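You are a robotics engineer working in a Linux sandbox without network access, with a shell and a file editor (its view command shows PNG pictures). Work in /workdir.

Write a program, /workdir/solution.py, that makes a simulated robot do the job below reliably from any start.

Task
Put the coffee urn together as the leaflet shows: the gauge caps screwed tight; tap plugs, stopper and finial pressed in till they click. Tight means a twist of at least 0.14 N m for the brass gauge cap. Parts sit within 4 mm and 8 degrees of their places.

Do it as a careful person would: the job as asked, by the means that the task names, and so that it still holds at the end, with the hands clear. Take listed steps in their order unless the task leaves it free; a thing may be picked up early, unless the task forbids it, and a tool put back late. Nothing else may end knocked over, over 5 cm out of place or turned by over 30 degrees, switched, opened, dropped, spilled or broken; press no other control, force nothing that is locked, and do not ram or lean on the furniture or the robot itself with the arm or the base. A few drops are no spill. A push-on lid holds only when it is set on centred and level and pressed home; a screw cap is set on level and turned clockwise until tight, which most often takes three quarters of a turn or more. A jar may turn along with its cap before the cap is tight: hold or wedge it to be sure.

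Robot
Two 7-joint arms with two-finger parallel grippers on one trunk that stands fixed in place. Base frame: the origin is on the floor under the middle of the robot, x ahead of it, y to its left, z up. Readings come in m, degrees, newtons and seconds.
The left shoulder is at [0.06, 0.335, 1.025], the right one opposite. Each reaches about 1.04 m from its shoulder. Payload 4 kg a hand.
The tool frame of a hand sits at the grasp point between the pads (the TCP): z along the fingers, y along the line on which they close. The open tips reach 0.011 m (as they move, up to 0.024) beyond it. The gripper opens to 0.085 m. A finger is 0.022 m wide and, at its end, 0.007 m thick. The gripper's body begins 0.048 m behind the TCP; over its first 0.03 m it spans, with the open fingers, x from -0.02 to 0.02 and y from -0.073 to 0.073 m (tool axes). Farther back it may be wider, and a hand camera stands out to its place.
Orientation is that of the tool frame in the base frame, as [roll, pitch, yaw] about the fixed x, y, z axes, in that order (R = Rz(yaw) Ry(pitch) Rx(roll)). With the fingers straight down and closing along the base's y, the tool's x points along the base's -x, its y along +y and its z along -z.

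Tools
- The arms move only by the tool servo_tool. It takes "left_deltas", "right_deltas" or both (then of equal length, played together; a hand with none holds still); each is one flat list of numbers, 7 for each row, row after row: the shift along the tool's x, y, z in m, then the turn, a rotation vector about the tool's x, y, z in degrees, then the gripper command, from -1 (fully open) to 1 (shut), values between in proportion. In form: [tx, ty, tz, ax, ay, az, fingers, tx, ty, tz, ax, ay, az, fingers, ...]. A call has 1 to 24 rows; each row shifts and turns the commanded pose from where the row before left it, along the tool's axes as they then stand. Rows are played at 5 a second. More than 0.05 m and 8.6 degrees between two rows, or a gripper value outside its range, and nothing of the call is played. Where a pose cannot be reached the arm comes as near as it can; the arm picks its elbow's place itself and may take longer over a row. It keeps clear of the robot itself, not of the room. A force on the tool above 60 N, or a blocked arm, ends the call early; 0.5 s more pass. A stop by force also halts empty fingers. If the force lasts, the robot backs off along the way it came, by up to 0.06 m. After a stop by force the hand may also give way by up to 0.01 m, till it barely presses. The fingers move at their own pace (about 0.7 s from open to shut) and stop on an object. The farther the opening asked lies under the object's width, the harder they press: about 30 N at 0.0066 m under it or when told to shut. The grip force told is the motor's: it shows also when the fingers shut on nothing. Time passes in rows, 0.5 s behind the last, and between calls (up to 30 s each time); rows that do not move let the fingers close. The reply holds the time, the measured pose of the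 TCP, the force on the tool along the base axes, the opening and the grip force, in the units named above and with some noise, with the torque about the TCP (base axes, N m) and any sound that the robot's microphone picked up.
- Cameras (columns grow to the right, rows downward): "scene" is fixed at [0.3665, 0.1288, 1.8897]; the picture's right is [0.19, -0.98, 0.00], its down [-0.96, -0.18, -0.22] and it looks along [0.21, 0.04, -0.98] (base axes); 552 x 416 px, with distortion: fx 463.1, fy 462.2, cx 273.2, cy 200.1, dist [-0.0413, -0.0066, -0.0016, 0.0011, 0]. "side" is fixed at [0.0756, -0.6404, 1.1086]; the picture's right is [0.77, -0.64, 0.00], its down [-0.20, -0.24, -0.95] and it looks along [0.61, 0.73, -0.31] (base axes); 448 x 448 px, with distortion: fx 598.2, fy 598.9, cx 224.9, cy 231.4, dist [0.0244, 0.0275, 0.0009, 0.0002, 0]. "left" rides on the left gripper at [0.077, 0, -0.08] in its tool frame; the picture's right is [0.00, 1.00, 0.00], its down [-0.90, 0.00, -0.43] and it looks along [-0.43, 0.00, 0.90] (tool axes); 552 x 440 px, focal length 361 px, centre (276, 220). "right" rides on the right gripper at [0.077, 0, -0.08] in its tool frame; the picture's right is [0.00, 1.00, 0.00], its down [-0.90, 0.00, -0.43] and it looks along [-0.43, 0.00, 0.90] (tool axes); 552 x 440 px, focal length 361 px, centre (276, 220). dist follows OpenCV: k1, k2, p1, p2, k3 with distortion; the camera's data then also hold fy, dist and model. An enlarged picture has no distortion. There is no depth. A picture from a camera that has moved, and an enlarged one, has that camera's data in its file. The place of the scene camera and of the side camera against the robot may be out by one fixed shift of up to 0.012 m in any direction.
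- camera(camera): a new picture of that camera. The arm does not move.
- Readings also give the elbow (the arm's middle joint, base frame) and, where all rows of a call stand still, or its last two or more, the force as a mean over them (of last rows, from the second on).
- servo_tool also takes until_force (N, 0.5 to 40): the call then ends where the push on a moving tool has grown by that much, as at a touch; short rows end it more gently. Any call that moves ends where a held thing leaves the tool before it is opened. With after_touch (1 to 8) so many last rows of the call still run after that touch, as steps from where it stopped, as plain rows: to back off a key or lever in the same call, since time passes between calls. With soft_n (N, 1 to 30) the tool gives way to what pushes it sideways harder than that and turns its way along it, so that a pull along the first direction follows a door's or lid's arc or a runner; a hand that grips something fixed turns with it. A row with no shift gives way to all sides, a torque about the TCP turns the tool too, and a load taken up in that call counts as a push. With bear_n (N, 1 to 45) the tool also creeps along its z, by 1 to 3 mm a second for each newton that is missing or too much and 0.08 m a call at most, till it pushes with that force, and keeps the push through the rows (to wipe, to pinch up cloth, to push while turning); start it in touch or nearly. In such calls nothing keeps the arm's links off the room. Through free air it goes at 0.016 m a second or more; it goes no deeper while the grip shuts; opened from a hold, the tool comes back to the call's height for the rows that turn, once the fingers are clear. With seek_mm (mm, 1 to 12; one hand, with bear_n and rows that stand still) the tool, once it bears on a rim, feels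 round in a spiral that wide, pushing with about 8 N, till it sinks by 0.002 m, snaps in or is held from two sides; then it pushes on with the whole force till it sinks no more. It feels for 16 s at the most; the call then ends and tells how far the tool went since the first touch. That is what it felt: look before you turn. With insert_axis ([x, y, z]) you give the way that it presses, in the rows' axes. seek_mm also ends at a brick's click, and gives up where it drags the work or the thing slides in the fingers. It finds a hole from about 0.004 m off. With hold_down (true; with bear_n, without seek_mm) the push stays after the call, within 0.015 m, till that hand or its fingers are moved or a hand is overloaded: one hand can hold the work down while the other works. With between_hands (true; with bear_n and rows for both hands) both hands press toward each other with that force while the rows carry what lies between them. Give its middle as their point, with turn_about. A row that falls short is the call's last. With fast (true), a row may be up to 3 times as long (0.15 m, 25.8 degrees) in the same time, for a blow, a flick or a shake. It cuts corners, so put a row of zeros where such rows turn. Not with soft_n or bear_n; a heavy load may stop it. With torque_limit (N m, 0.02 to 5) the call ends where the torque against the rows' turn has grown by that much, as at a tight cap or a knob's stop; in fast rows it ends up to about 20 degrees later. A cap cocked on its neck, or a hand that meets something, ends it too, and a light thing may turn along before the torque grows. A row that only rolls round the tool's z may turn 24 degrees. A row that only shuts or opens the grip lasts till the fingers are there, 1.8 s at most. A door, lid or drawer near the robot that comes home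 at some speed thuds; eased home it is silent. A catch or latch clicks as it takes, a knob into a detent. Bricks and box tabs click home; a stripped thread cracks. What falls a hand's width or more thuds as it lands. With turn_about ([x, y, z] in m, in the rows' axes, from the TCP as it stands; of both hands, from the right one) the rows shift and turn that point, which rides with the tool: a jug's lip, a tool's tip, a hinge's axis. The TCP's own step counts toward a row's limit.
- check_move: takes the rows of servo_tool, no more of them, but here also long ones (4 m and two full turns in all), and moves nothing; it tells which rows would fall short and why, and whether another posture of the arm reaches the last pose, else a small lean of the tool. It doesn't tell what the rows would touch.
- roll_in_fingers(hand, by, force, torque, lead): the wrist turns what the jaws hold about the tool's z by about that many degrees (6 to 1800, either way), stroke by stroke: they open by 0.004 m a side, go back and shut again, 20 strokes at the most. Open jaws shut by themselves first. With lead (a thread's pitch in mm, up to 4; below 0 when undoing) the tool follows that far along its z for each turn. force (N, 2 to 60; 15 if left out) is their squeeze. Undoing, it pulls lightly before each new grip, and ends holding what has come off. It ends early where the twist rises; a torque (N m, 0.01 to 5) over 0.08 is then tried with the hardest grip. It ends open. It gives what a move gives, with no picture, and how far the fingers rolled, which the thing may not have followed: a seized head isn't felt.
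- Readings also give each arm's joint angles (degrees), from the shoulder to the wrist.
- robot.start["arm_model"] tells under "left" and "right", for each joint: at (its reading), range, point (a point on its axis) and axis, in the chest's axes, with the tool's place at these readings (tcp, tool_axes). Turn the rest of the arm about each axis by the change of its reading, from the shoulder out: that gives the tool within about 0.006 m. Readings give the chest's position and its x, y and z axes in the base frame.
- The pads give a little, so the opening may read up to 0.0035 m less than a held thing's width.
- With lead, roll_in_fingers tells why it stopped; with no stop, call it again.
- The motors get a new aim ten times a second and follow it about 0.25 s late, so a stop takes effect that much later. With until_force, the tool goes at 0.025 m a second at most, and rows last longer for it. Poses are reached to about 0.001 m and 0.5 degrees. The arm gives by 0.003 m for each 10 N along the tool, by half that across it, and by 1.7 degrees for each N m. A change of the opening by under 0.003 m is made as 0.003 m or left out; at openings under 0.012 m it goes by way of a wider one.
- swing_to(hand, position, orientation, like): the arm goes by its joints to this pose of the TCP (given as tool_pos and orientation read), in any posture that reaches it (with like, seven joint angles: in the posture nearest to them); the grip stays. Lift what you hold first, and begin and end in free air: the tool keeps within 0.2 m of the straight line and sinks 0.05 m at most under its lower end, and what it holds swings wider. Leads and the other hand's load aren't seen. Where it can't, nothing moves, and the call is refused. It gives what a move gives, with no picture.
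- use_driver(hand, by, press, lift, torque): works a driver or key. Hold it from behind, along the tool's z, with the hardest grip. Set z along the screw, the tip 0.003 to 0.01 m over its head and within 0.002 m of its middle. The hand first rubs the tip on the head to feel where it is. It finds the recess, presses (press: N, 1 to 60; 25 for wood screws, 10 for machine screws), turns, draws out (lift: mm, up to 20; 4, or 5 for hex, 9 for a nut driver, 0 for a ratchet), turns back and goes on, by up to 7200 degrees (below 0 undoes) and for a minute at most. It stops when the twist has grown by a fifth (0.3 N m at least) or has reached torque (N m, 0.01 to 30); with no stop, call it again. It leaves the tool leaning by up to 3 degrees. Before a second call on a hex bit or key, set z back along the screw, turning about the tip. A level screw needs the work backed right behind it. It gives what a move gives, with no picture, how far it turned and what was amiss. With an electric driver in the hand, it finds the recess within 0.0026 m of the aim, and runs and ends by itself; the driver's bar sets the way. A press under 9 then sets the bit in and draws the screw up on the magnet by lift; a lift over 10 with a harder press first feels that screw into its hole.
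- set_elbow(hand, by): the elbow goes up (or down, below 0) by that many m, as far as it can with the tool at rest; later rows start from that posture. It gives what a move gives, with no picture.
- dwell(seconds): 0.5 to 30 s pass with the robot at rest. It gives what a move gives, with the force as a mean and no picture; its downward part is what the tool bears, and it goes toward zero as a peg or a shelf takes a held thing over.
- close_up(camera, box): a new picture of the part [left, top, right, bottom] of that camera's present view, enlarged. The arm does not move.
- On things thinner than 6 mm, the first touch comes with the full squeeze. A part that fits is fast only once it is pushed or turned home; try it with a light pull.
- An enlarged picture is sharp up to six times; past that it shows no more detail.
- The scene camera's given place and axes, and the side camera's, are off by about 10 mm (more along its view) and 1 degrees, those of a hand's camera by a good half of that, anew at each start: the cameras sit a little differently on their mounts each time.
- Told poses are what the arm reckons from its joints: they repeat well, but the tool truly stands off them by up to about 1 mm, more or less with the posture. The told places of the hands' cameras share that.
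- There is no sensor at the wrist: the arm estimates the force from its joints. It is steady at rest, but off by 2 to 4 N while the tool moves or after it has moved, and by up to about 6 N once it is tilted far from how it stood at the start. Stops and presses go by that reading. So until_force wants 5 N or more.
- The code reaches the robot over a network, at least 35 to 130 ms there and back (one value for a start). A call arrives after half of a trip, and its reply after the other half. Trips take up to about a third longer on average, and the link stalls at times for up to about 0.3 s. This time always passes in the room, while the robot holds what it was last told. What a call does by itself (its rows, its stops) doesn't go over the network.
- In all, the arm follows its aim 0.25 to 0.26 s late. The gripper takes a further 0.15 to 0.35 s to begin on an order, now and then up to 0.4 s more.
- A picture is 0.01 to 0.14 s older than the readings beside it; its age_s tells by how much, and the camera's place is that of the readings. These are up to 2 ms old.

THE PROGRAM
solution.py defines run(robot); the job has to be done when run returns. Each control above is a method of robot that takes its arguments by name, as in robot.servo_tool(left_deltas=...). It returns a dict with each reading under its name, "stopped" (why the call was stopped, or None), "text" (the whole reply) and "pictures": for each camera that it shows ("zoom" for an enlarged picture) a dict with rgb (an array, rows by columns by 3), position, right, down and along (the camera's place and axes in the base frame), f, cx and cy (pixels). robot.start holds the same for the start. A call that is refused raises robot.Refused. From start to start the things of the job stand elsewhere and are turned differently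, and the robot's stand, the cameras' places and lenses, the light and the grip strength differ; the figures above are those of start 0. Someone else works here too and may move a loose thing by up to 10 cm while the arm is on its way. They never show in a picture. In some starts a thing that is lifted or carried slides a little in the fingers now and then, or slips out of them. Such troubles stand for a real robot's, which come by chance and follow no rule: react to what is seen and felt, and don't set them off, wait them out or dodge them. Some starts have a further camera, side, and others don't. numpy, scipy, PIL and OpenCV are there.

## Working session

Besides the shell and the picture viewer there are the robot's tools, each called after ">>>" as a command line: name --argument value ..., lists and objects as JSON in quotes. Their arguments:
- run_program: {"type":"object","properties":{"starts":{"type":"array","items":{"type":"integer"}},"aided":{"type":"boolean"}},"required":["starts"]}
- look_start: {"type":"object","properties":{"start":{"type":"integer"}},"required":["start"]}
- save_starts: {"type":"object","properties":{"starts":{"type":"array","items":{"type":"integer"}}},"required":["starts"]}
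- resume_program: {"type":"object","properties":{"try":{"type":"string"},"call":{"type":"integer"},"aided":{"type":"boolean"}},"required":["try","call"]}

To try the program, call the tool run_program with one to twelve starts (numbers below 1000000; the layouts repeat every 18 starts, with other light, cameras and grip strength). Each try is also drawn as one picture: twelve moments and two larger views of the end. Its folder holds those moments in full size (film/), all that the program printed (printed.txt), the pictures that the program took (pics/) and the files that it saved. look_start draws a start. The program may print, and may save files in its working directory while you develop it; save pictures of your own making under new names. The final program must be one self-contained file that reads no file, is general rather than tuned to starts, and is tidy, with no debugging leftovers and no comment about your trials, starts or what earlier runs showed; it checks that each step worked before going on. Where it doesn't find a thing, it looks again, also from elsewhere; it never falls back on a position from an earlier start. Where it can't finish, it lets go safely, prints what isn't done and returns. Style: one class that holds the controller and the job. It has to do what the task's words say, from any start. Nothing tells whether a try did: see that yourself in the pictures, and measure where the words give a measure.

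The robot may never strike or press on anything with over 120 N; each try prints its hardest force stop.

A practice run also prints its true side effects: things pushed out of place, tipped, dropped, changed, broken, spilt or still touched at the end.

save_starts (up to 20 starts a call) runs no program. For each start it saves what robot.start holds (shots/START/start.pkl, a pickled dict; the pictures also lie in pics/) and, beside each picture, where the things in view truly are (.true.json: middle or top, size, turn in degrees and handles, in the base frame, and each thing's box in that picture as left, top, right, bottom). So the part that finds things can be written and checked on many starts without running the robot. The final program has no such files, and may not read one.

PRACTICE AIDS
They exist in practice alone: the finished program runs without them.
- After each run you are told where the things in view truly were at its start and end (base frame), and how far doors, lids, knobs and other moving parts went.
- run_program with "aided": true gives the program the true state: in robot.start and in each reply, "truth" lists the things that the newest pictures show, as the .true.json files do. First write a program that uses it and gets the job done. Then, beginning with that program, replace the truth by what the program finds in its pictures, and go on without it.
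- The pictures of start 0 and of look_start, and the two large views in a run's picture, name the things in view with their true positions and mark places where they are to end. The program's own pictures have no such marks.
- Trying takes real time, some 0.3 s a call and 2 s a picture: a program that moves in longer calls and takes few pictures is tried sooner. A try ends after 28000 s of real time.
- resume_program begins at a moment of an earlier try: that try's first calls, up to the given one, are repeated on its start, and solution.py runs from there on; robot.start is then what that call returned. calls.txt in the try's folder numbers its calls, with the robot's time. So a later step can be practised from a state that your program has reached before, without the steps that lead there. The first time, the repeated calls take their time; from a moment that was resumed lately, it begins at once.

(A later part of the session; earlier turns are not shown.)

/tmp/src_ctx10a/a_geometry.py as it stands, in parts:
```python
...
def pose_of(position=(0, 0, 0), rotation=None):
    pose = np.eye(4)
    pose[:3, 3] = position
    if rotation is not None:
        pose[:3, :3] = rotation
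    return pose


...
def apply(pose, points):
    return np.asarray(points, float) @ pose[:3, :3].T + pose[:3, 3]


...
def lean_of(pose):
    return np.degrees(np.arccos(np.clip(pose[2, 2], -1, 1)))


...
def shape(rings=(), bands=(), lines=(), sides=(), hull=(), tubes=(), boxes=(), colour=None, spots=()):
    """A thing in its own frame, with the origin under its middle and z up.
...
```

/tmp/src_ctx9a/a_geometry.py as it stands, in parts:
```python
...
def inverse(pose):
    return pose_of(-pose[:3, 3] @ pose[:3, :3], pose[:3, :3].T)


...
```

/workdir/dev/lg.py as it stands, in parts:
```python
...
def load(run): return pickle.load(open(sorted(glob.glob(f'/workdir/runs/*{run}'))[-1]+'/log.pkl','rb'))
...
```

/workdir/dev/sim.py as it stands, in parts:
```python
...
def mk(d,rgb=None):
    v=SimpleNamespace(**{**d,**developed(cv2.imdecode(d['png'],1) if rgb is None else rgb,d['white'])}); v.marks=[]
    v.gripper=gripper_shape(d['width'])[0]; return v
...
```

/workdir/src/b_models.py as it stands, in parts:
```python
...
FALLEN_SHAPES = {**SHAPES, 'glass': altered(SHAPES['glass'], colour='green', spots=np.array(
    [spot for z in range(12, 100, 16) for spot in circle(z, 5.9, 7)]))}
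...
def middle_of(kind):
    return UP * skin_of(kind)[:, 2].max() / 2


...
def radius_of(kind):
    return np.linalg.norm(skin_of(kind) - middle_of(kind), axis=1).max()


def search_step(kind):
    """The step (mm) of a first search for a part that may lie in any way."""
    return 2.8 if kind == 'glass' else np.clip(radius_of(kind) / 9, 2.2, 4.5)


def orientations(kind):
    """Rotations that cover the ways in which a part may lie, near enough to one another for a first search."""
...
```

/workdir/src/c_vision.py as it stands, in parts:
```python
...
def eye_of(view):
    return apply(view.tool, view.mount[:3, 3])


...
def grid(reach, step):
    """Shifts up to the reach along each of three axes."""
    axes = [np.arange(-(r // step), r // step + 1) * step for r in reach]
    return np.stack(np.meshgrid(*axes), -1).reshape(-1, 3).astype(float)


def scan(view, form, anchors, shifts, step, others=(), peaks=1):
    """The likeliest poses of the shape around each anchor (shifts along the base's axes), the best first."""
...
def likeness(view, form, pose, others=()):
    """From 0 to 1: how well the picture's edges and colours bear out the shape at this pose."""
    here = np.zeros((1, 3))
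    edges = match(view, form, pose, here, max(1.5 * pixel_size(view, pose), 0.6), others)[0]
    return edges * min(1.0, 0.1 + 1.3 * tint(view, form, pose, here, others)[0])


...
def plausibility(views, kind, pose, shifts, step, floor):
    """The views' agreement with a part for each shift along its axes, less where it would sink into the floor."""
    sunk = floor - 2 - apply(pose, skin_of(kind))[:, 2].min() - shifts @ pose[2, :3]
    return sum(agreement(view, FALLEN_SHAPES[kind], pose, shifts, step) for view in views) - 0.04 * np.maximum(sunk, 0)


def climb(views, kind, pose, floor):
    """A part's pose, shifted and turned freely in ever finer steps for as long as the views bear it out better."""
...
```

```bash
cd /workdir; cat src/e_job.py
```

```text
    # ------------------------------------------------------------ planning

    def cheapest(self, hand, part, grip, options, load=False):
        """The best of the options, once reach and room along each way from the part into free air are counted in."""
        for option in options:
            option.cost += self.strain(hand, option.way)
        best, obstacles, least = SimpleNamespace(cost=np.inf), self.obstacles(part), -2.5 if self.held else 0.3
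        for option in sorted(options, key=lambda option: option.cost):
            if option.cost >= best.cost:
                break
            way, opened = option.way, hand_skin(round(option.opening))
            if self.gaps(opened, way[:1], obstacles, 1).min() < least:
                continue
            first, *later = [between(a, b, 12) for a, b in zip(way, way[1:])]
            later = sum(later, []) + [shifted(way[-1], UP * rise) for rise in range(30, 240, 30)]
            gaps = np.r_[self.gaps(hand_skin(round(grip.width)), way[:1], obstacles, 7),
                         self.gaps(opened, way[:1] + first + later, obstacles, 7)]
            if gaps.min() < least:
                continue
            if load:
                carried = [shifted(pose, option.lift) @ inverse(grip.pose) for pose in first * option.slanted + later]
                if self.gaps(skin_of(part.kind), carried, obstacles, 1).min() < -1:
                    continue
            option.cost += (np.maximum(7 - gaps, 0) ** 2).sum() / 6
            best = min(best, option, key=lambda option: option.cost)
        return best

    def plan_pick(self, hand, part, grip):
        """The way from the grasp back into free air, with the opening and the part's pose that go with it."""
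        how, wide, options = HANDLING[part.kind], part.kind in WIDE, []
        for pose in spins(part.kind, part.pose):
            grasp = pose @ grip.pose
            askew = 0 if wide else abs(grasp[2, 1])
            if grasp[2, 2] > -0.4 or askew > 0.35:
                continue
            off, back = how.lift * (pose[:3, 2] if wide else UP), np.cross(grasp[:3, 1], UP)
            retreats = [(0, 0 * back), (3, 35 * back), (4, 70 * back)] + [(9, self.way_out(part.kind))] * (how.slide > 0)
            routes = [(cost, off, off + UP * 15 + retreat, False) for cost, retreat in retreats]
            routes += [(10, -25 * grasp[:3, 2], -length * grasp[:3, 2], True) for length in (60, 110) if not wide]
            for (cost, near, far, slanted), (rank, spare) in itertools.product(routes, enumerate(how.spare)):
                options.append(SimpleNamespace(
                    cost=cost + 2 * rank + 40 * askew, way=[grasp, shifted(grasp, near), shifted(grasp, far)], pose=pose,
                    opening=grip.width + spare, lift=how.lift * UP - off, slanted=slanted))
        return self.cheapest(hand, part, grip, options, load=True)

    def plan_place(self, hand, part, grip, base, seat):
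        """The way from the seat back into free air, with the opening and the seat as turned for this hand."""
        how, options = HANDLING[part.kind], []
        for pose in spins(part.kind, seat):
            home = base.pose @ pose @ grip.pose
            way = [home, shifted(home, UP * (how.entry + 5))]
            way.append(shifted(way[-1], self.way_out(part.kind)))
            if home[2, 2] < 0.2:
                options.append(SimpleNamespace(cost=0, way=way, opening=grip.width + how.spare[-1], seat=pose))
        return self.cheapest(hand, part, grip, options)

    def plan_set_down(self, hand, part, grip):
        """The way up from the roomiest place on the hand's half of the table, with the part as upright as can be."""
        spots = np.array([(x, MIDDLE + y * SIDES[hand]) for x in range(560, 681, 20) for y in range(140, 381, 20)])
        taken = np.vstack([apply(thing.pose, skin_of(thing.kind)[::3]) for thing in self.things if thing is not part])
        room = np.linalg.norm(spots[:, None] - taken[:, :2], axis=2).min(1)
        spot = spots[np.argmax(np.minimum(room, 110) - 0.02 * np.linalg.norm(spots - spots.mean(0), axis=1))]
        options = []
        for (lean, rest), yaw in itertools.product(rests(part.kind), range(0, 360, 20)):
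            down = upright(*spot, self.table, yaw) @ rest @ grip.pose
            next_grasp = pose_of((*spot, self.table + 50), hand_axes(yaw, 90 - lean))
            if down[2, 2] < -0.4:
                cost = lean / 2 + (min(self.strain(hand, [next_grasp]), 40) if 0 < lean < 180 else 0)
                options.append(SimpleNamespace(cost=cost, way=[down, shifted(down, UP * 40)],
                                               opening=grip.width + HANDLING[part.kind].spare[-1]))
        return self.cheapest(hand, part, grip, options)

    def way_out(self, kind):
        """From just over a part's entry to where the way up is free."""
        slide = HANDLING[kind].slide
        return -slide * self.one_of('urn').pose[:3, 0] if slide else UP * 18

    def plan(self, kind, base, seat):
        """Which loose part to take, with which hand and how: for its seat, or else for a better place on the table."""
        for final in (True, False):
            plans = []
            for grip, part, hand in itertools.product(sorted(grips(kind, final), key=lambda grip: grip.cost),
                                                      self.loose(kind), SIDES):
                if grip.cost >= min((plan.cost for plan in plans), default=np.inf) or len(plans) > 11:
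                    break
                if (part.pose[1, 3] - MIDDLE) * SIDES[hand] < -120:
                    continue
                plan = self.plan_pick(hand, part, grip)
                if plan.cost == np.inf:
                    continue
                end = self.plan_place(hand, part, grip, base, seat) if final else self.plan_set_down(hand, part, grip)
                if end.cost < np.inf:
                    cost = grip.cost + plan.cost + end.cost
                    plans.append(altered(plan, cost=cost, hand=hand, part=part, grip=grip, final=final))
            if plans:
                return min(plans, key=lambda plan: plan.cost)
        for part in self.loose(kind):
            self.forget(part)
        raise RuntimeError(f'there is no room to take the {kind}')

    # ------------------------------------------------------------ taking a part

    def loose(self, kind):
        return [thing for thing in self.things if thing.kind == kind and not thing.seated]

    def find(self, kind, attempt):
        """Makes sure that a loose part of this kind is known and still there, looking from more places if need be."""
        side = self.loose(kind)[0].pose[1, 3] if self.loose(kind) else self.last_seen[kind]
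        hands = sorted(SIDES, key=lambda hand: -SIDES[hand] * (side - MIDDLE))
        numbers = np.roll(range(len(VIEWPOINTS)), -(attempt // 2))
        for some in (numbers[:2], numbers[2:]):
            for hand, number in itertools.product(hands, some):
                view = self.overview(hand, number)
                self.take_stock(view)
                if self.missing(kind) and (kind in self.fallen or not self.loose(kind)):
                    self.search_fallen(view, kind)
                if self.loose(kind):
                    return
        raise LookupError(f'the {kind} is nowhere to be seen')

    def pick(self, plan):
        """Takes a part as planned, after a last look at where it is."""
        hand, part, grip = plan.hand, plan.part, plan.grip
        self.note('pick', part.kind, hand, plan.cost, plan.opening, yaw_of(plan.pose), lean_of(grip.pose))  #DEV
        if lean_of(part.pose) > 10 or not plan.final: self.note('!', 'lean', lean_of(part.pose), 'final', plan.final, 'w', grip.width, 'world', 180 - lean_of(plan.way[0]))  #DEV
        self.fingers[hand] = plan.opening
        self.travel(hand, plan.way[-1])
        view = self.look(hand)
        pose, quality = self.follow(view, part, 5)
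        self.note('before', pose[:3, 3] - part.pose[:3, 3], quality, self.true(part.kind, pose))  #DEV
        if quality < 0.6 * SURE[part.kind]:
            part.pose, quality = self.follow(view, part, 16)
            if quality < 1.3 * SURE[part.kind]:
                self.forget(part)
            raise RuntimeError(f'the {part.kind} is not where it was')
        if part.kind == 'cap':
            reverse, rival = self.settle(view, part, flipped('cap', pose), 2)
            if rival > quality + 0.08:
                part.pose = reverse
                raise RuntimeError('the cap lies the other way round')
        way, part.pose = [pose @ inverse(part.pose) @ step for step in plan.way], pose
        self.go(hand, way[1], step=15)
        self.move(hand, way[0], step=10, until_force=8)
        grasp = self.tool(hand)
        if gap_between(grasp, way[0])[0] < 3:
            self.set_fingers(hand, grip.squeeze)
        if not (self.grips_something(hand) and (grip.squeeze or abs(self.width(hand) - grip.width + 0.3) < 2.2)):
            self.set_fingers(hand, plan.opening)
            self.move(hand, *way[1:], step=12)
            self.awkward.append((hand, way[-1]))
            self.forget(part, fallen=True)
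            raise RuntimeError(f'the fingers did not get round the {part.kind}')
        part.in_hand = inverse(grasp) @ way[0] @ inverse(grip.pose)
        part.in_hand[1, 3] = inverse(grip.pose)[1, 3]
        part.hand, part.grip, part.final, self.held = hand, grip, plan.final, part
        lifted = [shifted(step, plan.lift) for step in way[1:]]
        if self.move(hand, *lifted, step=12)['stopped']:
            self.move(hand, lifted[-1], step=12, until_force=10)
        self.check_grip(self.look(hand))

    def check_grip(self, view):
        """Makes sure that the part is still in the fingers, and measures how it sits there."""
        part = self.held
        form, known = SHAPES[part.kind], view.tool @ part.in_hand
        if not self.grips_something(part.hand):
            part.pose, self.held = known, None
            self.forget(part, fallen=True)
            raise RuntimeError(f'the {part.kind} has slipped out of the fingers')
        if part.grip.squeeze:
            form = warped(form, np.diag([1, self.width(part.hand) / part.grip.width, 1, 1]))
        if part.final:
            pose, quality = fit_in_fingers(view, form, known, self.obstacles(), part.kind in WIDE)
            self.mark(view, SHAPES[part.kind], pose, self.obstacles(), quality)  #DEV
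            self.note('grip', quality, self.true(part.kind, pose))  #DEV
            if gap_between(known, pose)[0] > 2: self.note('slid', (inverse(known) @ pose)[:3, 3], gap_between(known, pose)[1])  #DEV
            if quality > 0.3:
                part.in_hand = inverse(view.tool) @ pose

    def set_down(self):
        """Sets the held part down on the table, to be searched for and taken anew."""
        part, hand = self.held, self.held.hand
        plan = self.plan_set_down(hand, part, altered(part.grip, pose=inverse(part.in_hand)))
        if plan.cost == np.inf:
            raise RuntimeError(f'there is no room to set the {part.kind} down')
        down, above = plan.way
        self.travel(hand, above)
        self.awkward.append((hand, above))
        self.move(hand, shifted(down, UP * 12), shifted(down, -UP), step=8, until_force=6)
        self.ease_off(hand)
        self.set_fingers(hand, plan.opening)
        part.pose, self.held = down @ part.in_hand, None
        self.note('!', 'set down', lean_of(part.pose), 180 - lean_of(down), self.true(part.kind, part.pose))  #DEV
        self.forget(part, fallen=True)
        self.move(hand, above, step=12)

    # ------------------------------------------------------------ putting it in

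    def remeasure(self, view, base, spot):
        """Measures anew, round a spot, the thing that a part goes on; tells whether it is still about there."""
        if share_in_sight(view, SHAPES[base.kind], base.pose, self.in_front_of(view, base)) < 0.22:
            return True
        pose, quality = self.settle(view, base, base.pose, 3, spot, by_colour=False)
        self.note('base', base.kind, apply(pose, spot) - apply(base.pose, spot), yaw_of(pose), quality)  #DEV
        if quality > 0.38:
            self.carry_along(base, pose)
        return quality > 0.38

    def check_base(self, view, base, seat):
        if not self.remeasure(view, base, seat[:3, 3]):
            if base.kind != 'urn':
                self.forget(base, fallen=True)
            raise RuntimeError(f'the {base.kind} is not to be seen where it was')

    def place(self, base, seat):
        """Brings the held part into its seat on the base and lets it go."""
        part, hand, how = self.held, self.held.hand, HANDLING[self.held.kind]
        plan = self.plan_place(hand, part, altered(part.grip, pose=inverse(part.in_hand)), base, seat)
        if plan.cost == np.inf:
            part.final = False
            raise RuntimeError(f'there is no room to put the {part.kind} in as it is held')

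        def above(height, aside=(0, 0, 0)):
            home = base.pose @ plan.seat
            home = upright(*home[:3, 3] - how.short * base.pose[:3, 0], yaw_of(home))
            return shifted(home, UP * height + aside) @ inverse(part.in_hand)

        def look():
            view = self.look(hand)
            self.check_grip(view)
            self.check_base(view, base, plan.seat)

        self.note('place', plan.cost, yaw_of(plan.seat))  #DEV
        self.travel(hand, plan.way[-1])
        look()
        outside = self.way_out(part.kind) * (how.slide > 0)
        try:
            if how.slide:
                self.go(hand, above(how.entry + 6, outside), step=10)
            for aside in TRIES_ASIDE:
                self.go(hand, above(how.entry + 6, aside + 0.6 * outside), step=10, until_force=10)
                look()
                self.go(hand, above(how.entry + 4, aside), step=10, until_force=10)
                if (self.slip_on if how.squeeze else self.insert)(part, above(0, aside)):
                    break
                self.move(hand, above(how.entry + 6, aside), step=10, until_force=10)
                self.aims[hand] = None
            else:
                part.final = False
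                raise RuntimeError(f'the {part.kind} does not go into its seat')
            if how.short:
                self.move(hand, shifted(self.tool(hand), (how.short + 1.5) * base.pose[:3, 0]), step=2, until_force=6)
            self.set_fingers(hand, plan.opening)
            if how.squeeze and self.sticks(part, above(0)):
                part.final = False
                raise RuntimeError(f'the {part.kind} got stuck on the end of the glass')
        except RuntimeError:
            self.leave(hand, part.kind, above(how.entry + 6)[2, 3] - self.tool(hand)[2, 3])
            raise
        part.pose, part.seated, self.held = base.pose @ plan.seat, True, None
        self.leave(hand, part.kind)

    def slip_on(self, seal, home):
        """Lets the squeezed seal round out on the end of the glass and slides it down from there."""
        how = HANDLING[seal.kind]
        self.move(seal.hand, shifted(home, UP * (how.entry + 0.5)), step=2)
        self.set_fingers(seal.hand, how.width - 2.2)
        self.move(seal.hand, shifted(home, UP * 0.5), step=1.5, until_force=25)
        self.ease_off(seal.hand)
        self.note('height', 0.0, self.true(seal.kind, self.tool(seal.hand) @ seal.in_hand))  #DEV
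        return True

    def sticks(self, seal, home):
        """Feels whether a seal that was let go has stayed above its seat; if so, draws it off the glass."""
        hand, how = seal.hand, HANDLING[seal.kind]
        opening = self.fingers[hand]
        self.move(hand, shifted(home, UP * 10), step=4)
        self.set_fingers(hand, 14.5)
        stuck = self.grips_something(hand) and self.width(hand) > 14
        self.note('!' if stuck else 'free', self.width(hand), self.true(seal.kind, home @ seal.in_hand))  #DEV
        self.set_fingers(hand, opening)
        if stuck:
            self.move(hand, shifted(home, UP * 5.5), step=4, until_force=8)
            self.set_fingers(hand, 15.5)
            self.move(hand, shifted(home, UP * (how.entry + 4)), step=5)
            self.set_fingers(hand, how.squeeze - 1)
        return stuck

    def insert(self, part, home):
        """Lowers the tool from just over the part's guides to its home pose; tells whether the part went in."""
        hand, how = part.hand, HANDLING[part.kind]

        def height():
            return self.tool(hand)[2, 3] - home[2, 3]

        self.clicked = False
        for _ in range(3):
            levels = [level for level in (how.entry - 8, 17) if 2 < level < min(how.entry, height()) - 5]
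            for level in levels + [-1.5]:
                if self.move(hand, shifted(home, UP * level), step=8, until_force=8)['stopped']:
                    break
            self.note('height', height(), self.true(part.kind, self.tool(hand) @ part.in_hand))  #DEV
            before = height()
            if before < (7 if how.clicks else 3) or self.clicked or how.slide or part.kind == 'glass' and before > 85:
                break
            self.feel_for_hole(hand)
            if height() > before - 1.5:
                break
            home[:2, 3] = self.tool(hand)[:2, 3]
        # A part that has slid down or sagged in the fingers arrives early.
        arrived = height() < (3.5 if part.kind in WIDE and part.kind != 'tray' else min(how.entry - 1, 12))
        for force in (22, 36):
            if arrived and how.clicks and not self.clicked:
                self.move(hand, shifted(home, -UP * 28), step=4, until_force=force)
        self.ease_off(hand)
        return self.clicked if how.clicks else arrived

    def leave(self, hand, kind, lift=24):
        """Draws the hand back from a part's seat."""
        lifted = shifted(self.tool(hand), UP * lift)
        self.move(hand, lifted, self.within_reach(hand, shifted(lifted, self.way_out(kind))), step=12)

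    def inspect(self, hand, part):
        """The pose of a part near its seat as measured from two viewpoints, and how well they bear it out."""
        first = self.look(hand)
        if part.kind in WIDE:
            self.remeasure(first, self.one_of('urn'), UP * 198)
        pose, quality = self.settle(first, part, part.pose, 3)
        raised = shifted(self.tool(hand), UP * 15)
        self.move(hand, raised, shifted(raised, 110 * np.cross(raised[:3, 1], UP)))
        second = self.look(hand)
        pose, support = triangulate(first, second, SHAPES[part.kind], pose, np.arange(-3, 13), self.obstacles(part))
        self.mark(second, SHAPES[part.kind], pose, self.obstacles(part), support)  #DEV
        self.note('seated', part.kind, pose[:3, 3] - part.pose[:3, 3], quality, support, self.true(part.kind, pose, True))  #DEV
        return pose, min(quality, support)

    def sits(self, part):
        """Whether a part that was let go shows in its seat."""
        urn, tray = self.one_of('urn'), self.one_of('tray')
        if part.kind == 'grid':
            return grid_sits(self.look(part.hand), tray.pose, part.pose, self.obstacles(part, tray))
        if part.kind == 'tray':
            view = self.view_of_urn(part.hand)
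            self.remeasure(view, urn, (-150, 0, 4))
            pose, quality = self.settle(view, part, part.pose, 10)
            distance, angle = gap_between(pose, part.pose)
            self.note('seated', part.kind, (inverse(urn.pose) @ pose)[:3, 3], quality, self.true(part.kind, pose, True))  #DEV
            part.pose = pose
            return quality > SURE['tray'] and distance < 3.3 and angle < 4
        pose, quality = self.inspect(part.hand, part)
        part.pose[:2, 3] = pose[:2, 3]
        return quality > 0.15 and (part.kind not in WIDE or np.hypot(*(pose - urn.pose)[:2, 3]) < 3.2)

    def roll(self, hand, degrees):
        """Turns a cap on its thread; gives the degrees rolled and whether the twist rose to the torque."""
        reply = self.call('roll_in_fingers', hand=hand, by=degrees, force=20, torque=CAP_TORQUE,
                          lead=np.sign(degrees) * CAP_PITCH)
        self.aims[hand] = None
        self.trace(hand, None, reply)  #DEV
        rolled = re.search(r'fingers rolled: -?([\d.]+)', reply['text'])
        return np.sign(degrees) * float(rolled[1] if rolled else 0), 'rose to the torque' in reply['text']

    def tighten(self, cap, attempt):
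        """Screws a cap that rests on its neck down until the twist rises."""
        urn = self.one_of('urn')
        seat = min((upright(*at, 204 + tip_of(28)) for at in GAUGES),
                   key=lambda seat: gap_between(urn.pose @ seat, cap.pose)[0])

        def above(height):
            return pose_of(apply(urn.pose @ seat, UP * height), hand_axes(0, 0))

        hand = min(SIDES, key=lambda hand: self.strain(hand, [above(40)]))
        if attempt:
            self.check_urn(hand)
        self.fingers[hand] = 40
        self.travel(hand, above(40))
        self.check_base(self.look(hand), urn, inverse(urn.pose) @ cap.pose)
        try:
            self.go(hand, above(20), step=15)
            self.go(hand, above(0), step=10, until_force=8)
            for _ in range(3):
                rolled, tight = self.roll(hand, 1500)
                cap.rolled += rolled
                if tight:
                    break
            if tight and cap.rolled < CAP_LEAST_TURN:
                self.roll(hand, -cap.rolled - 60)
                cap.rolled = 0
                raise RuntimeError('the cap sits cocked on its thread')
            if not tight:
                raise RuntimeError('the cap does not get tight')
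        finally:
            self.set_fingers(hand, 42)
            self.leave(hand, 'cap')
        cap.pose = shifted(cap.pose, -UP * CAP_TRAVEL)

    # ------------------------------------------------------------ the job

    def check_urn(self, hand):
        """Looks whether the urn still stands where it did, and finds it anew if not."""
        urn, view = self.one_of('urn'), self.overview(hand, 1)
        if self.settle(view, urn, urn.pose, 2)[1] < 0.4:
            self.carry_along(urn, self.find_urn(view))

    @staticmethod
    def lies_in(part, seat):
        """Whether a round part that needs no pressing was found right in its seat."""
        plain = not HANDLING[part.kind].clicks and part.kind not in OBLONG
        return plain and gap_between(part.pose, seat)[0] < 2 and lean_of(part.pose) < 3

    def put_in(self, kind, base_kind, seat, attempt):
        """One attempt at a step of the leaflet, going on from wherever the last one ended."""
        if self.missing(base_kind) or self.loose(base_kind):
            if self.held:
                self.set_down()
            self.persist(8, self.put_in, *next(step for step in LEAFLET if step[0] == base_kind))
        base = self.one_of(base_kind)
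        if self.held is None:
            self.find(kind, attempt)
            for part in self.loose(kind):
                if self.lies_in(part, base.pose @ seat):
                    self.note('!', 'lies in its seat', self.true(kind, part.pose, True))  #DEV
                    part.seated = True
                    return part
            plan = self.plan(kind, base, seat)
            if kind in ('tray', 'pot'):  # The urn is out of sight while these go in.
                if attempt:
                    self.check_urn(plan.hand)
                self.check_base(self.view_of_urn(plan.hand), base, seat)
            self.pick(plan)
        else:
            self.check_grip(self.look(self.held.hand))
            if self.held.final:
                self.check_urn(self.held.hand)
        part = self.held
        if not part.final:
            self.set_down()
            raise RuntimeError(f'the {kind} has to be taken anew')
        self.place(base, seat)
        try:
            if self.sits(part):
                return part
            raise RuntimeError(f'the {kind} does not sit as it should')
        except RuntimeError:
            self.forget(part, fallen=True)
            raise

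    def persist(self, attempts, step, *arguments):
        """Does a step, and tries again where it fails."""
        for attempt in range(attempts):
            try:
                return step(*arguments, attempt)
            except RuntimeError as trouble:
                if attempt == attempts - 1:
                    raise
                print(f'Trying again: {trouble}.')

    def prepare(self, hand, attempt):
        self.park(hand)
        self.calibrate_camera(hand)
        self.take_stock(self.overview(hand))

    def assemble(self, steps):
        """Works through the steps, striking off each one that is done."""
        self.park('right')
        for hand in SIDES:
            self.persist(3, self.prepare, hand)
        for hand, number in itertools.product(reversed(SIDES), (2, 1)):
            if any(self.missing(kind) for kind in SURE):
                self.take_stock(self.overview(hand, number))
        while steps:
            self.awkward = []
            part = self.persist(20, self.put_in, *steps[0])
            if part.kind == 'cap':
                part.rolled = 0
                self.persist(3, self.tighten, part)
            steps.pop(0)

    def withdraw(self, hand, attempt):
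        """Sets down what the hand still holds and takes it clear."""
        if self.held and self.held.hand == hand and self.grips_something(hand):
            self.set_down()
        self.park(hand)

    def build(self):
        steps = list(LEAFLET)
        try:
            self.assemble(steps)
            print('The coffee urn is put together.')
        except Exception as trouble:
            if not isinstance(trouble, (RuntimeError, LookupError)) or isinstance(trouble, (KeyError, IndexError)): print(traceback.format_exc())  #DEV
            print(f'Stopped: {trouble}. Not done: {", ".join(kind for kind, _, _ in steps)}.')
        for hand in SIDES:
            try:
                self.persist(3, self.withdraw, hand)
            except RuntimeError as trouble:
                print(f'The {hand} hand is not clear: {trouble}.')


def run(robot):
    UrnBuilder(robot).build()
```

```bash
cd /workdir; cat dev/hooks.py; cat tools/build.sh tools/a.sh tools/o.sh; ls runs | tail -20; ls shots | head -30
```

```text
# ---- development hooks
import pickle, time, contextlib, traceback
np.set_printoptions(precision=2, suppress=True, linewidth=200)
NAMES={'pot':'inner coffee pot','basket':'brass filter basket','spreader':'water spreader','lid':'domed urn lid','tray':'urn drip tray','grid':'black drip grid','glass':'gauge glass','seal':'orange gauge seal','finial':'brass finial','cap':'brass gauge cap','blue plug':'blue tap plug','red plug':'red tap plug','stopper':'black filler stopper'}
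HALF={'pot':60,'basket':30.5,'spreader':13,'lid':45,'tray':10,'grid':14,'glass':52,'seal':4.5,'finial':18.5,'cap':14,'blue plug':21,'red plug':21,'stopper':14}
def _fmt(x):
    if isinstance(x,(float,np.floating)): return f'{x:.2f}'
    if isinstance(x,np.ndarray): return '['+' '.join(f'{v:.1f}' for v in x.ravel())+']'
    if isinstance(x,(list,tuple)): return '('+' '.join(_fmt(v) for v in x)+')'
    return str(x)
def _note(self,*a): print('  ',*[_fmt(x) for x in a],flush=True)
def _trace(self,hand,goal,r,tag=''):
    T=self.tool(hand); e=''
    if goal is not None: e='e'+_fmt(T[:3,3]-goal[:3,3])+_fmt(Rotation.from_matrix(T[:3,:3]@goal[:3,:3].T).as_rotvec(degrees=True))
    extra=[l[:150] for l in r['text'].split('\n') if l.strip() and not l.startswith(('left_','right_','chest','t:')) and 'joints allow' not in l]
    print(f"#{self.n} t={r['t']:.0f} {hand[0]}{tag} {_fmt(T[:3,3])} {e} F{_fmt(np.array(r[hand+'_wrist_force']))} w={self.width(hand):.1f} g={r[hand+'_gripper_force']} j={np.round(r[hand+'_joint angles']).astype(int).tolist()} {extra or ''}".replace(', ',','),flush=True)
def _keep(self,view):
    view.index=len(self.views); view.marks=[]; view.truth=self.truth; view.width=self.width(view.hand); view.n=self.n; view.white=self.whites[view.hand]; view.things=[altered(t) for t in self.things]; view.table=self.table; self.views.append(SimpleNamespace(**{k:v for k,v in vars(view).items() if k not in('tone','smooth','fields','hues')})); print(f'   pic {view.index} #{self.n}')
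def _mark(self,view,form,pose,others,q):
    view.marks.append(([k for k,f in [*SHAPES.items(),*FALLEN_SHAPES.items()] if f is form][0],pose,q,pixels(view,pose,outline(view,form,pose,6*pixel_size(view,pose),others)[0]).astype(np.float32)))
def _true(self,kind,pose,rel=False):
    c=[t for t in self.truth or [] if t['name']==NAMES.get(kind)]
    if not c: return ''
    mid=apply(pose,(0,0,HALF[kind])); t=min(c,key=lambda t:np.linalg.norm(np.array(t['centre'])*1000-mid)); p=np.array(t['centre'])*1000
    return f"| true-est {_fmt(p-mid)} tilt {abs(round(t['tilt']-lean_of(pose))) if lean_of(pose)>20 else min(t['tilt'],180-t['tilt']) if kind in REVERSIBLE else t['tilt']}"+(f" at {_fmt(p-(717,110,720))} z {_fmt(np.array(t['foot_top_z'])*1000-720)} yaw {t['yaw']}" if rel else '')
_call=UrnBuilder.call
CAP=[1500]
def _call2(self,control,**k):
    if time.time()-self.began>CAP[0]: raise KeyboardInterrupt('time cap')
    t=time.time(); r=_call(self,control,**k); self.n+=1
    s=self.spent.setdefault(control,[0,0]); s[0]+=1; s[1]+=time.time()-t
    if r.get('truth'): self.truth=r['truth']
    return r
UrnBuilder.note=_note; UrnBuilder.trace=_trace; UrnBuilder.keep=_keep; UrnBuilder.mark=_mark; UrnBuilder.true=_true; UrnBuilder.call=_call2
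def run(robot):
    b=UrnBuilder(robot); b.views=[]; b.began=time.time(); b.n=0; b.spent={}; b.truth=robot.start.get('truth'); t=time.time()
    with open('out.txt','w') as f, contextlib.redirect_stdout(f):
        try: b.build()
        except (Exception,KeyboardInterrupt): print(traceback.format_exc())
        print('spent',{k:(v[0],round(v[1])) for k,v in b.spent.items()},round(time.time()-t),'cpu',round(time.process_time()))
        pickle.dump([{**{k:v for k,v in vars(v).items() if k not in('tone','smooth','fields','hues','gripper','rgb')},'png':cv2.imencode('.png',v.rgb)[1]} for v in b.views],open('log.pkl','wb'))
    print(*[l[:200] for l in open('out.txt').read().split('\n') if l and not l.startswith(('#','  '))][-12:],sep='\n')
#!/bin/bash
cd /workdir
if [ "$1" = final ]; then cat src/[a-e]_*.py | grep -v '#DEV' > solution.py; else cat src/[a-e]_*.py dev/hooks.py $1 > solution.py; fi
python3 -c "import ast;ast.parse(open('/workdir/solution.py').read())" && wc -l solution.py
#!/bin/bash
# a.sh run-number : only the lines with anomalies
cd /workdir; python3 tools/s.py $(ls runs | grep "^$1") | grep 'start\|!!\|<\|SEEK\|thud' | cut -c1-${W:-330}
#!/bin/bash
# o.sh run-suffix: the run's log without the joint angles
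R=$(ls -d /workdir/runs/*$1 | tail -1); grep -v '^  File\|^    ' $R/out.txt | sed 's/ j=\[[^]]*\]//; s/ g=0\.[0-9]//; s/ w=85\..//; s/-0\.0\b/0/g; s/\b0\.0\b/0/g; s/.stopped in row [0-9]* ([a-z]* hand): the force on the tool changed[^"]*"/STOP/' | awk '/^   pic /{printf "%s", " p"$2; next} {printf "\n%s", $0} END{print ""}' | cut -c1-${W:-220}
052_start125
052_start126
053_start123
053_start124
053_start125
054_start125
055_start123
055_start125
055_start127
055_start128
056_start129
056_start130
056_start131
056_start132
056_start133
057_start129
057_start134
057_start135
057_start136
057_start137
0
1
10
11
12
13
14
15
16
17
2
3
4
5
6
7
8
9
```

```bash
cd /workdir; python3 - <<'E'
import json,glob
for s in range(18):
    names={}
    for f in glob.glob(f'shots/{s}/pics/*.true.json')+glob.glob(f'shots/{s}/*.true.json'):
        d=json.load(open(f))
        L=d if isinstance(d,list) else d.get('things',d)
        for t in L: names[t['name']+str(round(t['centre'][1]*100))]=t
    print(s,[(t['name'],[round(1000*x) for x in t['centre']],[round(1000*x) for x in t.get('size',[])],t.get('yaw')) for t in names.values() if not any(k in t['name'] for k in ('gauge','plug','urn','brass','black','pot','spreader','rack'))])
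E
ls shots/0 shots/0/pics
```

```text
0 []
1 []
2 []
3 []
4 []
5 []
6 []
7 []
8 []
9 []
10 []
11 []
12 []
13 []
14 []
15 []
16 []
17 []
shots/0:
pics
start.pkl

shots/0/pics:
000_left.json
000_left.png
000_left.true.json
000_right.json
000_right.png
000_right.true.json
000_scene.json
000_scene.png
000_scene.true.json
000_side.json
000_side.png
000_side.true.json
```

```bash
cd /workdir; python3 - <<'E'
import cv2,numpy as np
ims=[cv2.imread(f'shots/{s}/pics/000_scene.png') for s in range(0,18,2)]
ims=[cv2.resize(i,(552,416)) for i in ims]
cv2.imwrite('v/a.png',np.vstack([np.hstack(ims[i:i+3]) for i in (0,3,6)]))
E
```

```text
(no output)
```

View /workdir/v/a.png

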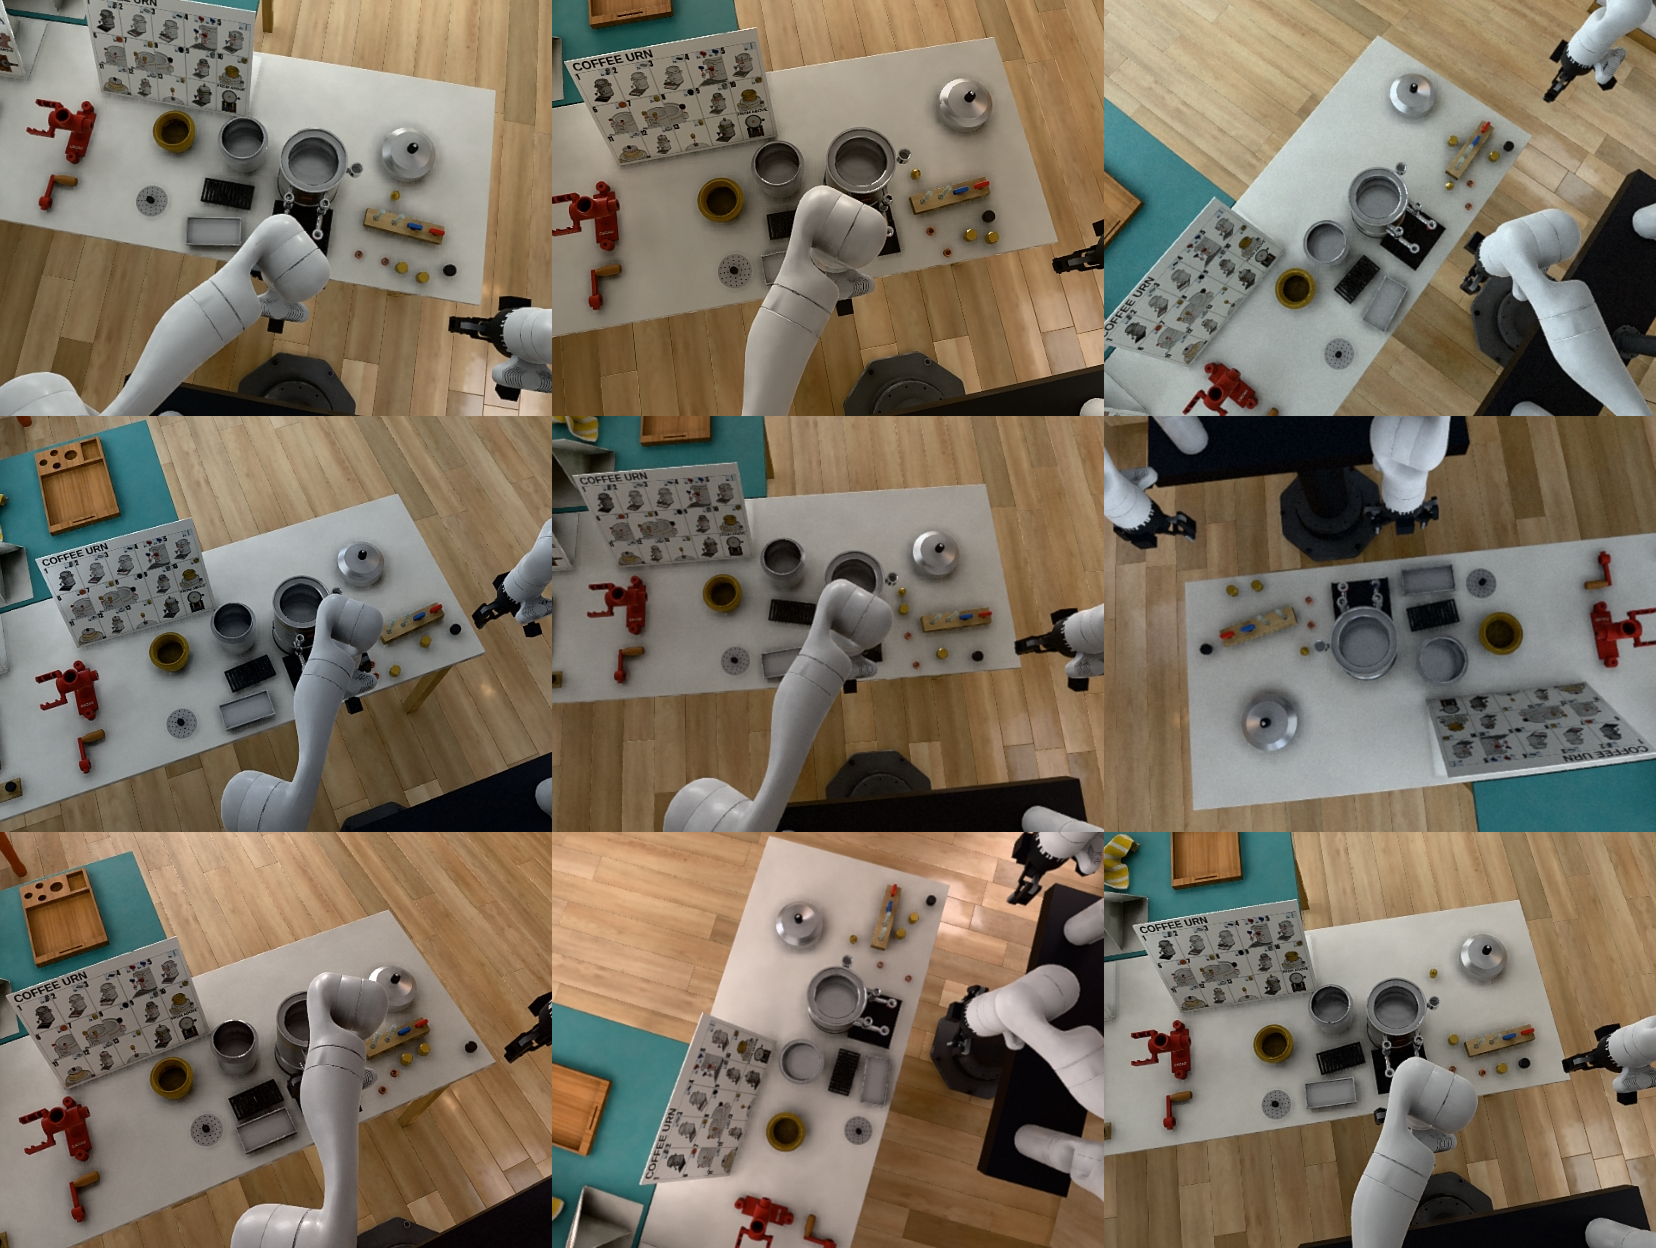

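```bash
cd /workdir; cat shots/2/pics/000_scene.json; echo; python3 - <<'E'
import json,numpy as np,cv2
from scipy.optimize import least_squares
# corners picked in the montage: top-left, top-right, bottom-right, bottom-left
obs={2:((552,0),[(564,61),(757,28),(777,135),(619,165)]),
     6:((0,416),[(36,559),(192,519),(216,610),(78,646)]),
     12:((0,832),[(6,994),(178,937),(208,1033),(67,1089)]),
     14:((552,832),[(641,1183),(702,1012),(780,1033),(739,1174)]),
     16:((1104,832),[(1133,924),(1297,900),(1312,991),(1180,1012)]),
     10:((1104,416),[(1654,753),(1447,776),(1426,699),(1586,680)])}
for k in range(4):
    A=np.zeros((3,3));b=np.zeros(3)
    for s,(o,p) in obs.items():
        c=json.load(open(f'shots/{s}/pics/000_scene.json')); h,w=cv2.imread(f'shots/{s}/pics/000_scene.png').shape[:2]
        u=(np.array(p[k],float)-o)*(w/552,h/416)
        K=np.array([[c['f'],0,c['cx']],[0,c.get('fy',c['f']),c['cy']],[0,0,1]])
        n=cv2.undistortPoints(u[None,None],K,np.array(c.get('dist',[0]*5),float))[0,0]
        d=n[0]*np.array(c['right'])+n[1]*np.array(c['down'])+np.array(c['along']); d/=np.linalg.norm(d)
        M=np.eye(3)-np.outer(d,d); A+=M; b+=M@np.array(c['position'])
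    print(k,np.round(1000*np.linalg.solve(A,b)))
E
```

```text
{"position": [0.4004, 0.2632, 1.8896], "right": [-0.1931, -0.9812, 0.0], "down": [-0.9503, 0.187, -0.249], "along": [0.2444, -0.0481, -0.9685], "f": 478.1, "cx": 273.2, "cy": 200.1, "fy": 477.3, "dist": [-0.0413, -0.0066, -0.0016, 0.0011, 0], "model": "radial", "age_s": 0.112}
0 [1063.  737.  906.]
1 [1024.  286.  957.]
2 [865. 291. 717.]
3 [883. 724. 670.]
```

```bash
cd /workdir; cat tools/pv.py; cat dev/sim.py; tools/o.sh 057_start136 | grep -n 'lead\|examined\|Trying\|pick cap\|slipped' | cut -c1-200 | head -90
```

```text
"""pv.py run indices... [c=cols s=scale m=0]: montage of logged pictures with the fitted outlines"""
import sys,glob,pickle,cv2,numpy as np
opt=dict(a.split('=') for a in sys.argv[2:] if '=' in a); idx=[a for a in sys.argv[2:] if '=' not in a]
d=sorted(glob.glob(f'/workdir/runs/*{sys.argv[1]}'))[-1]; L=pickle.load(open(d+'/log.pkl','rb')); ks=[]
for a in idx: ks+=list(range(int(a.split(':')[0]),int(a.split(':')[1]))) if ':' in a else [int(a)]
sc=float(opt.get('s',.75)); cols=int(opt.get('c',4)); ims=[]
for k in ks:
    v=L[k]; im=cv2.resize(cv2.imdecode(v['png'],1),None,fx=sc,fy=sc,interpolation=cv2.INTER_AREA if sc<1 else cv2.INTER_CUBIC); txt=str(v['index'])
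    if opt.get('m','1')=='1':
        for kind,pose,q,px in v['marks'][-int(opt.get('n',20)):]:
            for u in px*sc-.5: cv2.circle(im,(int(u[0]*16),int(u[1]*16)),10,(255,0,255) if kind!='urn' else (0,255,0),-1,cv2.LINE_AA,4)
            txt+=f' {kind[:4]}{q:.2f}'
    cv2.putText(im,txt,(2,12),0,0.4,(255,255,0),1); ims.append(im)
h,w=ims[0].shape[:2]; M=np.zeros((h*((len(ims)+cols-1)//cols),w*min(cols,len(ims)),3),np.uint8)
for k,i in enumerate(ims): M[k//cols*h:k//cols*h+i.shape[0],k%cols*w:k%cols*w+i.shape[1]]=i[:h,:w]
cv2.imwrite('/workdir/v/a.png',M[...,::-1])
"""Offline replay of the fallen-part search on logged overview pictures."""
import pickle,glob,sys,time
exec(''.join(open(f).read() for f in sorted(glob.glob('/workdir/src/[a-e]_*.py')))+open('/workdir/dev/hooks.py').read())
def load(run): return pickle.load(open(sorted(glob.glob(f'/workdir/runs/*{run}'))[-1]+'/log.pkl','rb'))
def mk(d,rgb=None):
    v=SimpleNamespace(**{**d,**developed(cv2.imdecode(d['png'],1) if rgb is None else rgb,d['white'])}); v.marks=[]
    v.gripper=gripper_shape(d['width'])[0]; return v
class Sim(UrnBuilder):
    def __init__(s,ds,kind):
        s.ds=[]
        for d in ds:
            if d['f']<400 and d['width']>80 and d['tool'][2,3]>1030 and all(np.linalg.norm(d['tool'][:3,3]-e['tool'][:3,3])>20 for e in s.ds): s.ds.append(d)
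        d=s.ds[0]; s.things=[t for t in d['things'] if t.kind!=kind or t.seated]; s.table=d['table']; s.held=None; s.truth=s.ds[-1]['truth']; s.fallen={kind}; s.awkward=[]; s.last_seen={}; s.closes=[]
        s.mounts={d['hand']:d['mount'] for d in s.ds}
    def viewpoints(s,hand): return [d['tool'] for d in s.ds if d['hand']==hand]
    def look_from(s,hand,pose): s.cur=[d for d in s.ds if d['tool'] is pose][0]; s.truth=s.cur['truth']; return mk(s.cur)
    def look(s,hand,box):
        d=s.cur; k=552/(box[2]-box[0]); M=np.array([[k,0,(-box[0]+.5)*k-.5],[0,k,(-box[1]+.5)*k-.5]])
        v=mk({**d,'f':d['f']*k,'centre':(d['centre']-box[:2])*k},cv2.warpAffine(cv2.imdecode(d['png'],1),M,(552,440),flags=cv2.INTER_CUBIC)); s.closes.append(v); return v
def show(views,name='/workdir/v/a.png',c=4,sc=.6):
    ims=[]
    for v in views:
        im=cv2.resize(v.rgb[...,::-1],None,fx=sc,fy=sc,interpolation=cv2.INTER_AREA)
        for k,p,q,px in v.marks[-1:]:
            for u in px*sc-.5: cv2.circle(im,(int(u[0]*16),int(u[1]*16)),10,(255,0,255),-1,cv2.LINE_AA,4)
            cv2.putText(im,f'{k} {q:.2f}',(2,12),0,.4,(0,255,255))
        ims.append(im)
    ims+=[ims[0]*0]*(-len(ims)%c); cv2.imwrite(name,np.vstack([np.hstack(ims[i:i+c]) for i in range(0,len(ims),c)]))
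260:   pick cap right 1.09 40.60 15.00 155.00
270:Trying again: the right hand did not get where it should: stopped in row 7 (right hand): the held thing left the tool; the commanded pose is now the measured one. p91
271:Trying again: the cap has slipped out of the fingers.
273:   lead cap [622.2 149.8 933.4] () () p94
274:   lead cap [622.3 69.8 933.4] () () p95
275:   lead cap [949.5 477.5 732.2] 0.11 | true-est [-402.3 -611.1 1.8] tilt 15 p96
276:   lead cap [905.6 483.3 732.2] 0.14 | true-est [-389.2 -614.7 1.8] tilt 0 p97
277:   lead cap [914.4 401.5 732.2] 0.06 | true-est [-391.4 -528.5 1.8] tilt 30 p98
278:   lead cap [888.1 316.7 732.2] () ()
280:   examined cap [901.0 499.6 744.9] 101.05 (0.43 0.55) False | true-est [-367.0 -626.6 -10.9] tilt 11
282:   examined cap [927.2 481.2 733.3] 90.00 (0.19 0.11) True | true-est [-393.2 -608.2 0.7] tilt 0
283:   pick cap right 1.69 40.60 -15.00 155.00
319:   lead cap [532.5 -127.5 733.6] 0.42 | true-est [3.7 -1.7 0.4] tilt 0 p112
320:   lead cap [670.3 39.0 904.7] 0.16 | true-est [-47.3 91.2 15.3] tilt 60 p113
321:   lead cap [690.8 29.7 904.7] 0.14 | true-est [-67.8 102.7 15.3] tilt 60 p114
322:   lead cap [653.5 53.9 904.7] 0.24 | true-est [-48.1 91.7 15.3] tilt 60 p115
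323:   lead cap [724.4 27.8 904.7] 0.14 | true-est [-86.0 106.8 15.3] tilt 120
325:   examined cap [536.9 -127.2 747.8] 102.99 (0.45 0.38) False | true-est [-2.9 0.2 -13.8] tilt 13
327:   examined cap [671.0 52.1 917.5] 56.29 (0.38 0.01) True | true-est [-48.0 97.9 2.5] tilt 56
329:   examined cap [673.9 49.9 917.4] 55.66 (0.33 0.01) True | true-est [-50.9 100.1 2.6] tilt 56
331:   lead cap [622.5 167.5 733.6] 0.29 | true-est [2.7 -19.7 186.4] tilt 30 p124
332:   lead cap [622.7 70.0 934.1] () () p125
333:   lead cap [949.5 477.5 732.2] 0.11 | true-est [-335.3 -320.9 187.8] tilt 75 p126
334:   lead cap [905.6 486.3 732.2] 0.13 | true-est [-302.4 -340.7 187.8] tilt 90 p127
335:   lead cap [891.0 319.6 732.2] () () p128
336:   lead cap [920.2 413.1 732.2] 0.06 | true-est [-303.8 -254.3 187.8] tilt 60
338:   examined cap [616.7 176.8 749.8] 24.21 (0.56 -0.00) True | true-est [6.3 -26.8 170.2] tilt 24
340:   examined cap [897.8 495.0 738.2] 79.58 (0.31 0.32) True | true-est [-274.8 -345.0 181.8] tilt 80
341:   pick cap left 147.16 40.60 5.11 60.00
346:Trying again: the cap is not where it was.
348:   lead cap [920.0 302.5 733.6] () () p136
349:   lead cap [677.6 183.7 904.2] 0.17 | true-est [-48.0 -49.1 15.8] tilt 135 p137
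350:   lead cap [696.8 193.8 908.3] 0.14 | true-est [-71.6 -26.2 11.7] tilt 120 p138
351:   lead cap [658.9 170.7 904.2] 0.20 | true-est [-51.3 -9.7 15.8] tilt 120 p139
352:   lead cap [720.5 193.1 904.2] 0.15 | true-est [-108.5 -56.3 15.8] tilt 60
354:   examined cap [686.9 177.0 917.7] 54.23 (0.27 0.02) False | true-est [-63.9 -27.0 2.3] tilt 54
356:   examined cap [686.8 177.0 917.8] 54.07 (0.26 0.01) False | true-est [-63.8 -27.0 2.2] tilt 54
358:   examined cap [706.1 173.8 905.2] 57.00 (0.15 0.35) False | true-est [-83.1 -23.8 14.8] tilt 57
360:   lead cap [535.0 -127.5 733.6] 0.45 | true-est [-1.0 0.5 0.4] tilt 0 p148
361:   lead cap [622.7 70.0 934.1] () () p149
362:   lead cap [934.9 492.1 732.2] 0.08 | true-est [-320.7 -333.3 187.8] tilt 75 p150
363:   lead cap [946.6 421.9 732.2] 0.06 | true-est [-330.2 -256.5 187.8] tilt 120 p151
364:   lead cap [911.5 325.4 732.2] () ()
366:   examined cap [534.6 -126.4 733.3] 90.00 (0.64 0.59) True | true-est [-0.6 -0.6 0.7] tilt 0
367:   pick cap right 15.42 40.60 -7.99 135.00
```

```bash
cd /workdir; cat > /tmp/t1.py <<'E'
exec(open('/workdir/dev/sim.py').read())
L=load('057_start136')
a,b=mk(L[111]),mk(L[117])
kind='cap'; form=FALLEN_SHAPES[kind]; middle=middle_of(kind); radius=radius_of(kind)
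step,reach=search_step(kind),min(radius+3,36); point=np.array([532.5,-127.5,733.6])
anchors=[pose_of(point-r@middle,r) for r in orientations(kind)]
guesses=scan(a,form,anchors,grid((reach,reach,0),step),step)[:40]
views=(a,b); floor=L[111]['table']
print(eye_of(a),eye_of(b),[t for t in L[111]['truth'] if 'cap' in t['name']])
fits=[]
for score,pose in guesses:
    sight = middle_of(kind) - apply(inverse(pose), eye_of(views[0]))
    shifts = np.outer(np.arange(-1, 1, 0.03) * (radius_of(kind) + 15), sight / np.linalg.norm(sight))
    scores = plausibility(views[1:], kind, pose, shifts, search_step(kind), floor) / 2
    fits.append((score + scores.max(), pose @ pose_of(shifts[scores.argmax()]),score,scores.max()))
for f in sorted(fits,key=lambda f:-f[0])[:10]:
    p=climb(views,kind,f[1],floor)
    print(np.round(f[2:],2),apply(f[1],middle),round(lean_of(f[1])),'->',apply(p,middle),round(lean_of(p)),plausibility(views,kind,p,np.zeros((1,3)),1,floor),[round(likeness(v,form,p),2) for v in views])
E
python3 /tmp/t1.py; python3 tools/pv.py 057_start136 110 111 116 117 c=2 s=1
```

```text
[ 601.61 -164.84 1209.02] [ 759.34 -150.45 1179.39] [{'name': 'brass gauge cap', 'centre': [0.534, -0.127, 0.734], 'size': [0.028, 0.028, 0.028], 'yaw': -8.0, 'tilt': 90, 'foot_top_z': [0.717, 0.751]}, {'name': 'brass gauge cap', 'centre': [0.623, 0.15, 0.92], 'size': [0.028, 0.028, 0.028], 'yaw': -32.0, 'tilt': 0, 'foot_top_z': [0.906, 0.934]}]
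[0.32 0.38] [ 536.77 -126.52  748.28] 105 -> [ 536.92 -127.26  747.81] 103 [1.7] [np.float64(0.45), np.float64(0.38)]
[0.25 0.42] [ 537.78 -128.01  740.09] 120 -> [ 537.22 -127.49  741.08] 119 [1.3] [np.float64(0.27), np.float64(0.31)]
[0.42 0.24] [ 530.04 -125.16  731.9 ] 90 -> [ 529.97 -125.87  729.33] 92 [1.23] [np.float64(0.35), np.float64(0.29)]
[0.26 0.35] [ 537.05 -126.69  750.33] 75 -> [ 536.96 -127.35  743.06] 65 [1.25] [np.float64(0.28), np.float64(0.25)]
[0.26 0.35] [ 537.78 -128.01  740.09] 60 -> [ 537.06 -127.49  740.7 ] 61 [1.09] [np.float64(0.25), np.float64(0.22)]
[0.37 0.22] [ 529.89 -125.07  730.87] 90 -> [ 533.24 -126.86  740.82] 83 [1.42] [np.float64(0.39), np.float64(0.3)]
[0.28 0.3 ] [ 534.19 -126.26  745.2 ] 45 -> [ 534.41 -126.61  744.72] 45 [1.02] [np.float64(0.24), np.float64(0.26)]
[0.25 0.29] [ 537.5  -125.67  738.04] 60 -> [ 537.56 -127.43  740.88] 59 [1.24] [np.float64(0.24), np.float64(0.37)]
[0.25 0.29] [ 532.25 -125.16  731.89] 90 -> [ 532.9  -125.63  733.47] 92 [1.63] [np.float64(0.47), np.float64(0.44)]
[0.28 0.25] [ 531.73 -126.09  743.15] 75 -> [ 536.36 -127.14  747.17] 100 [1.63] [np.float64(0.47), np.float64(0.36)]
```

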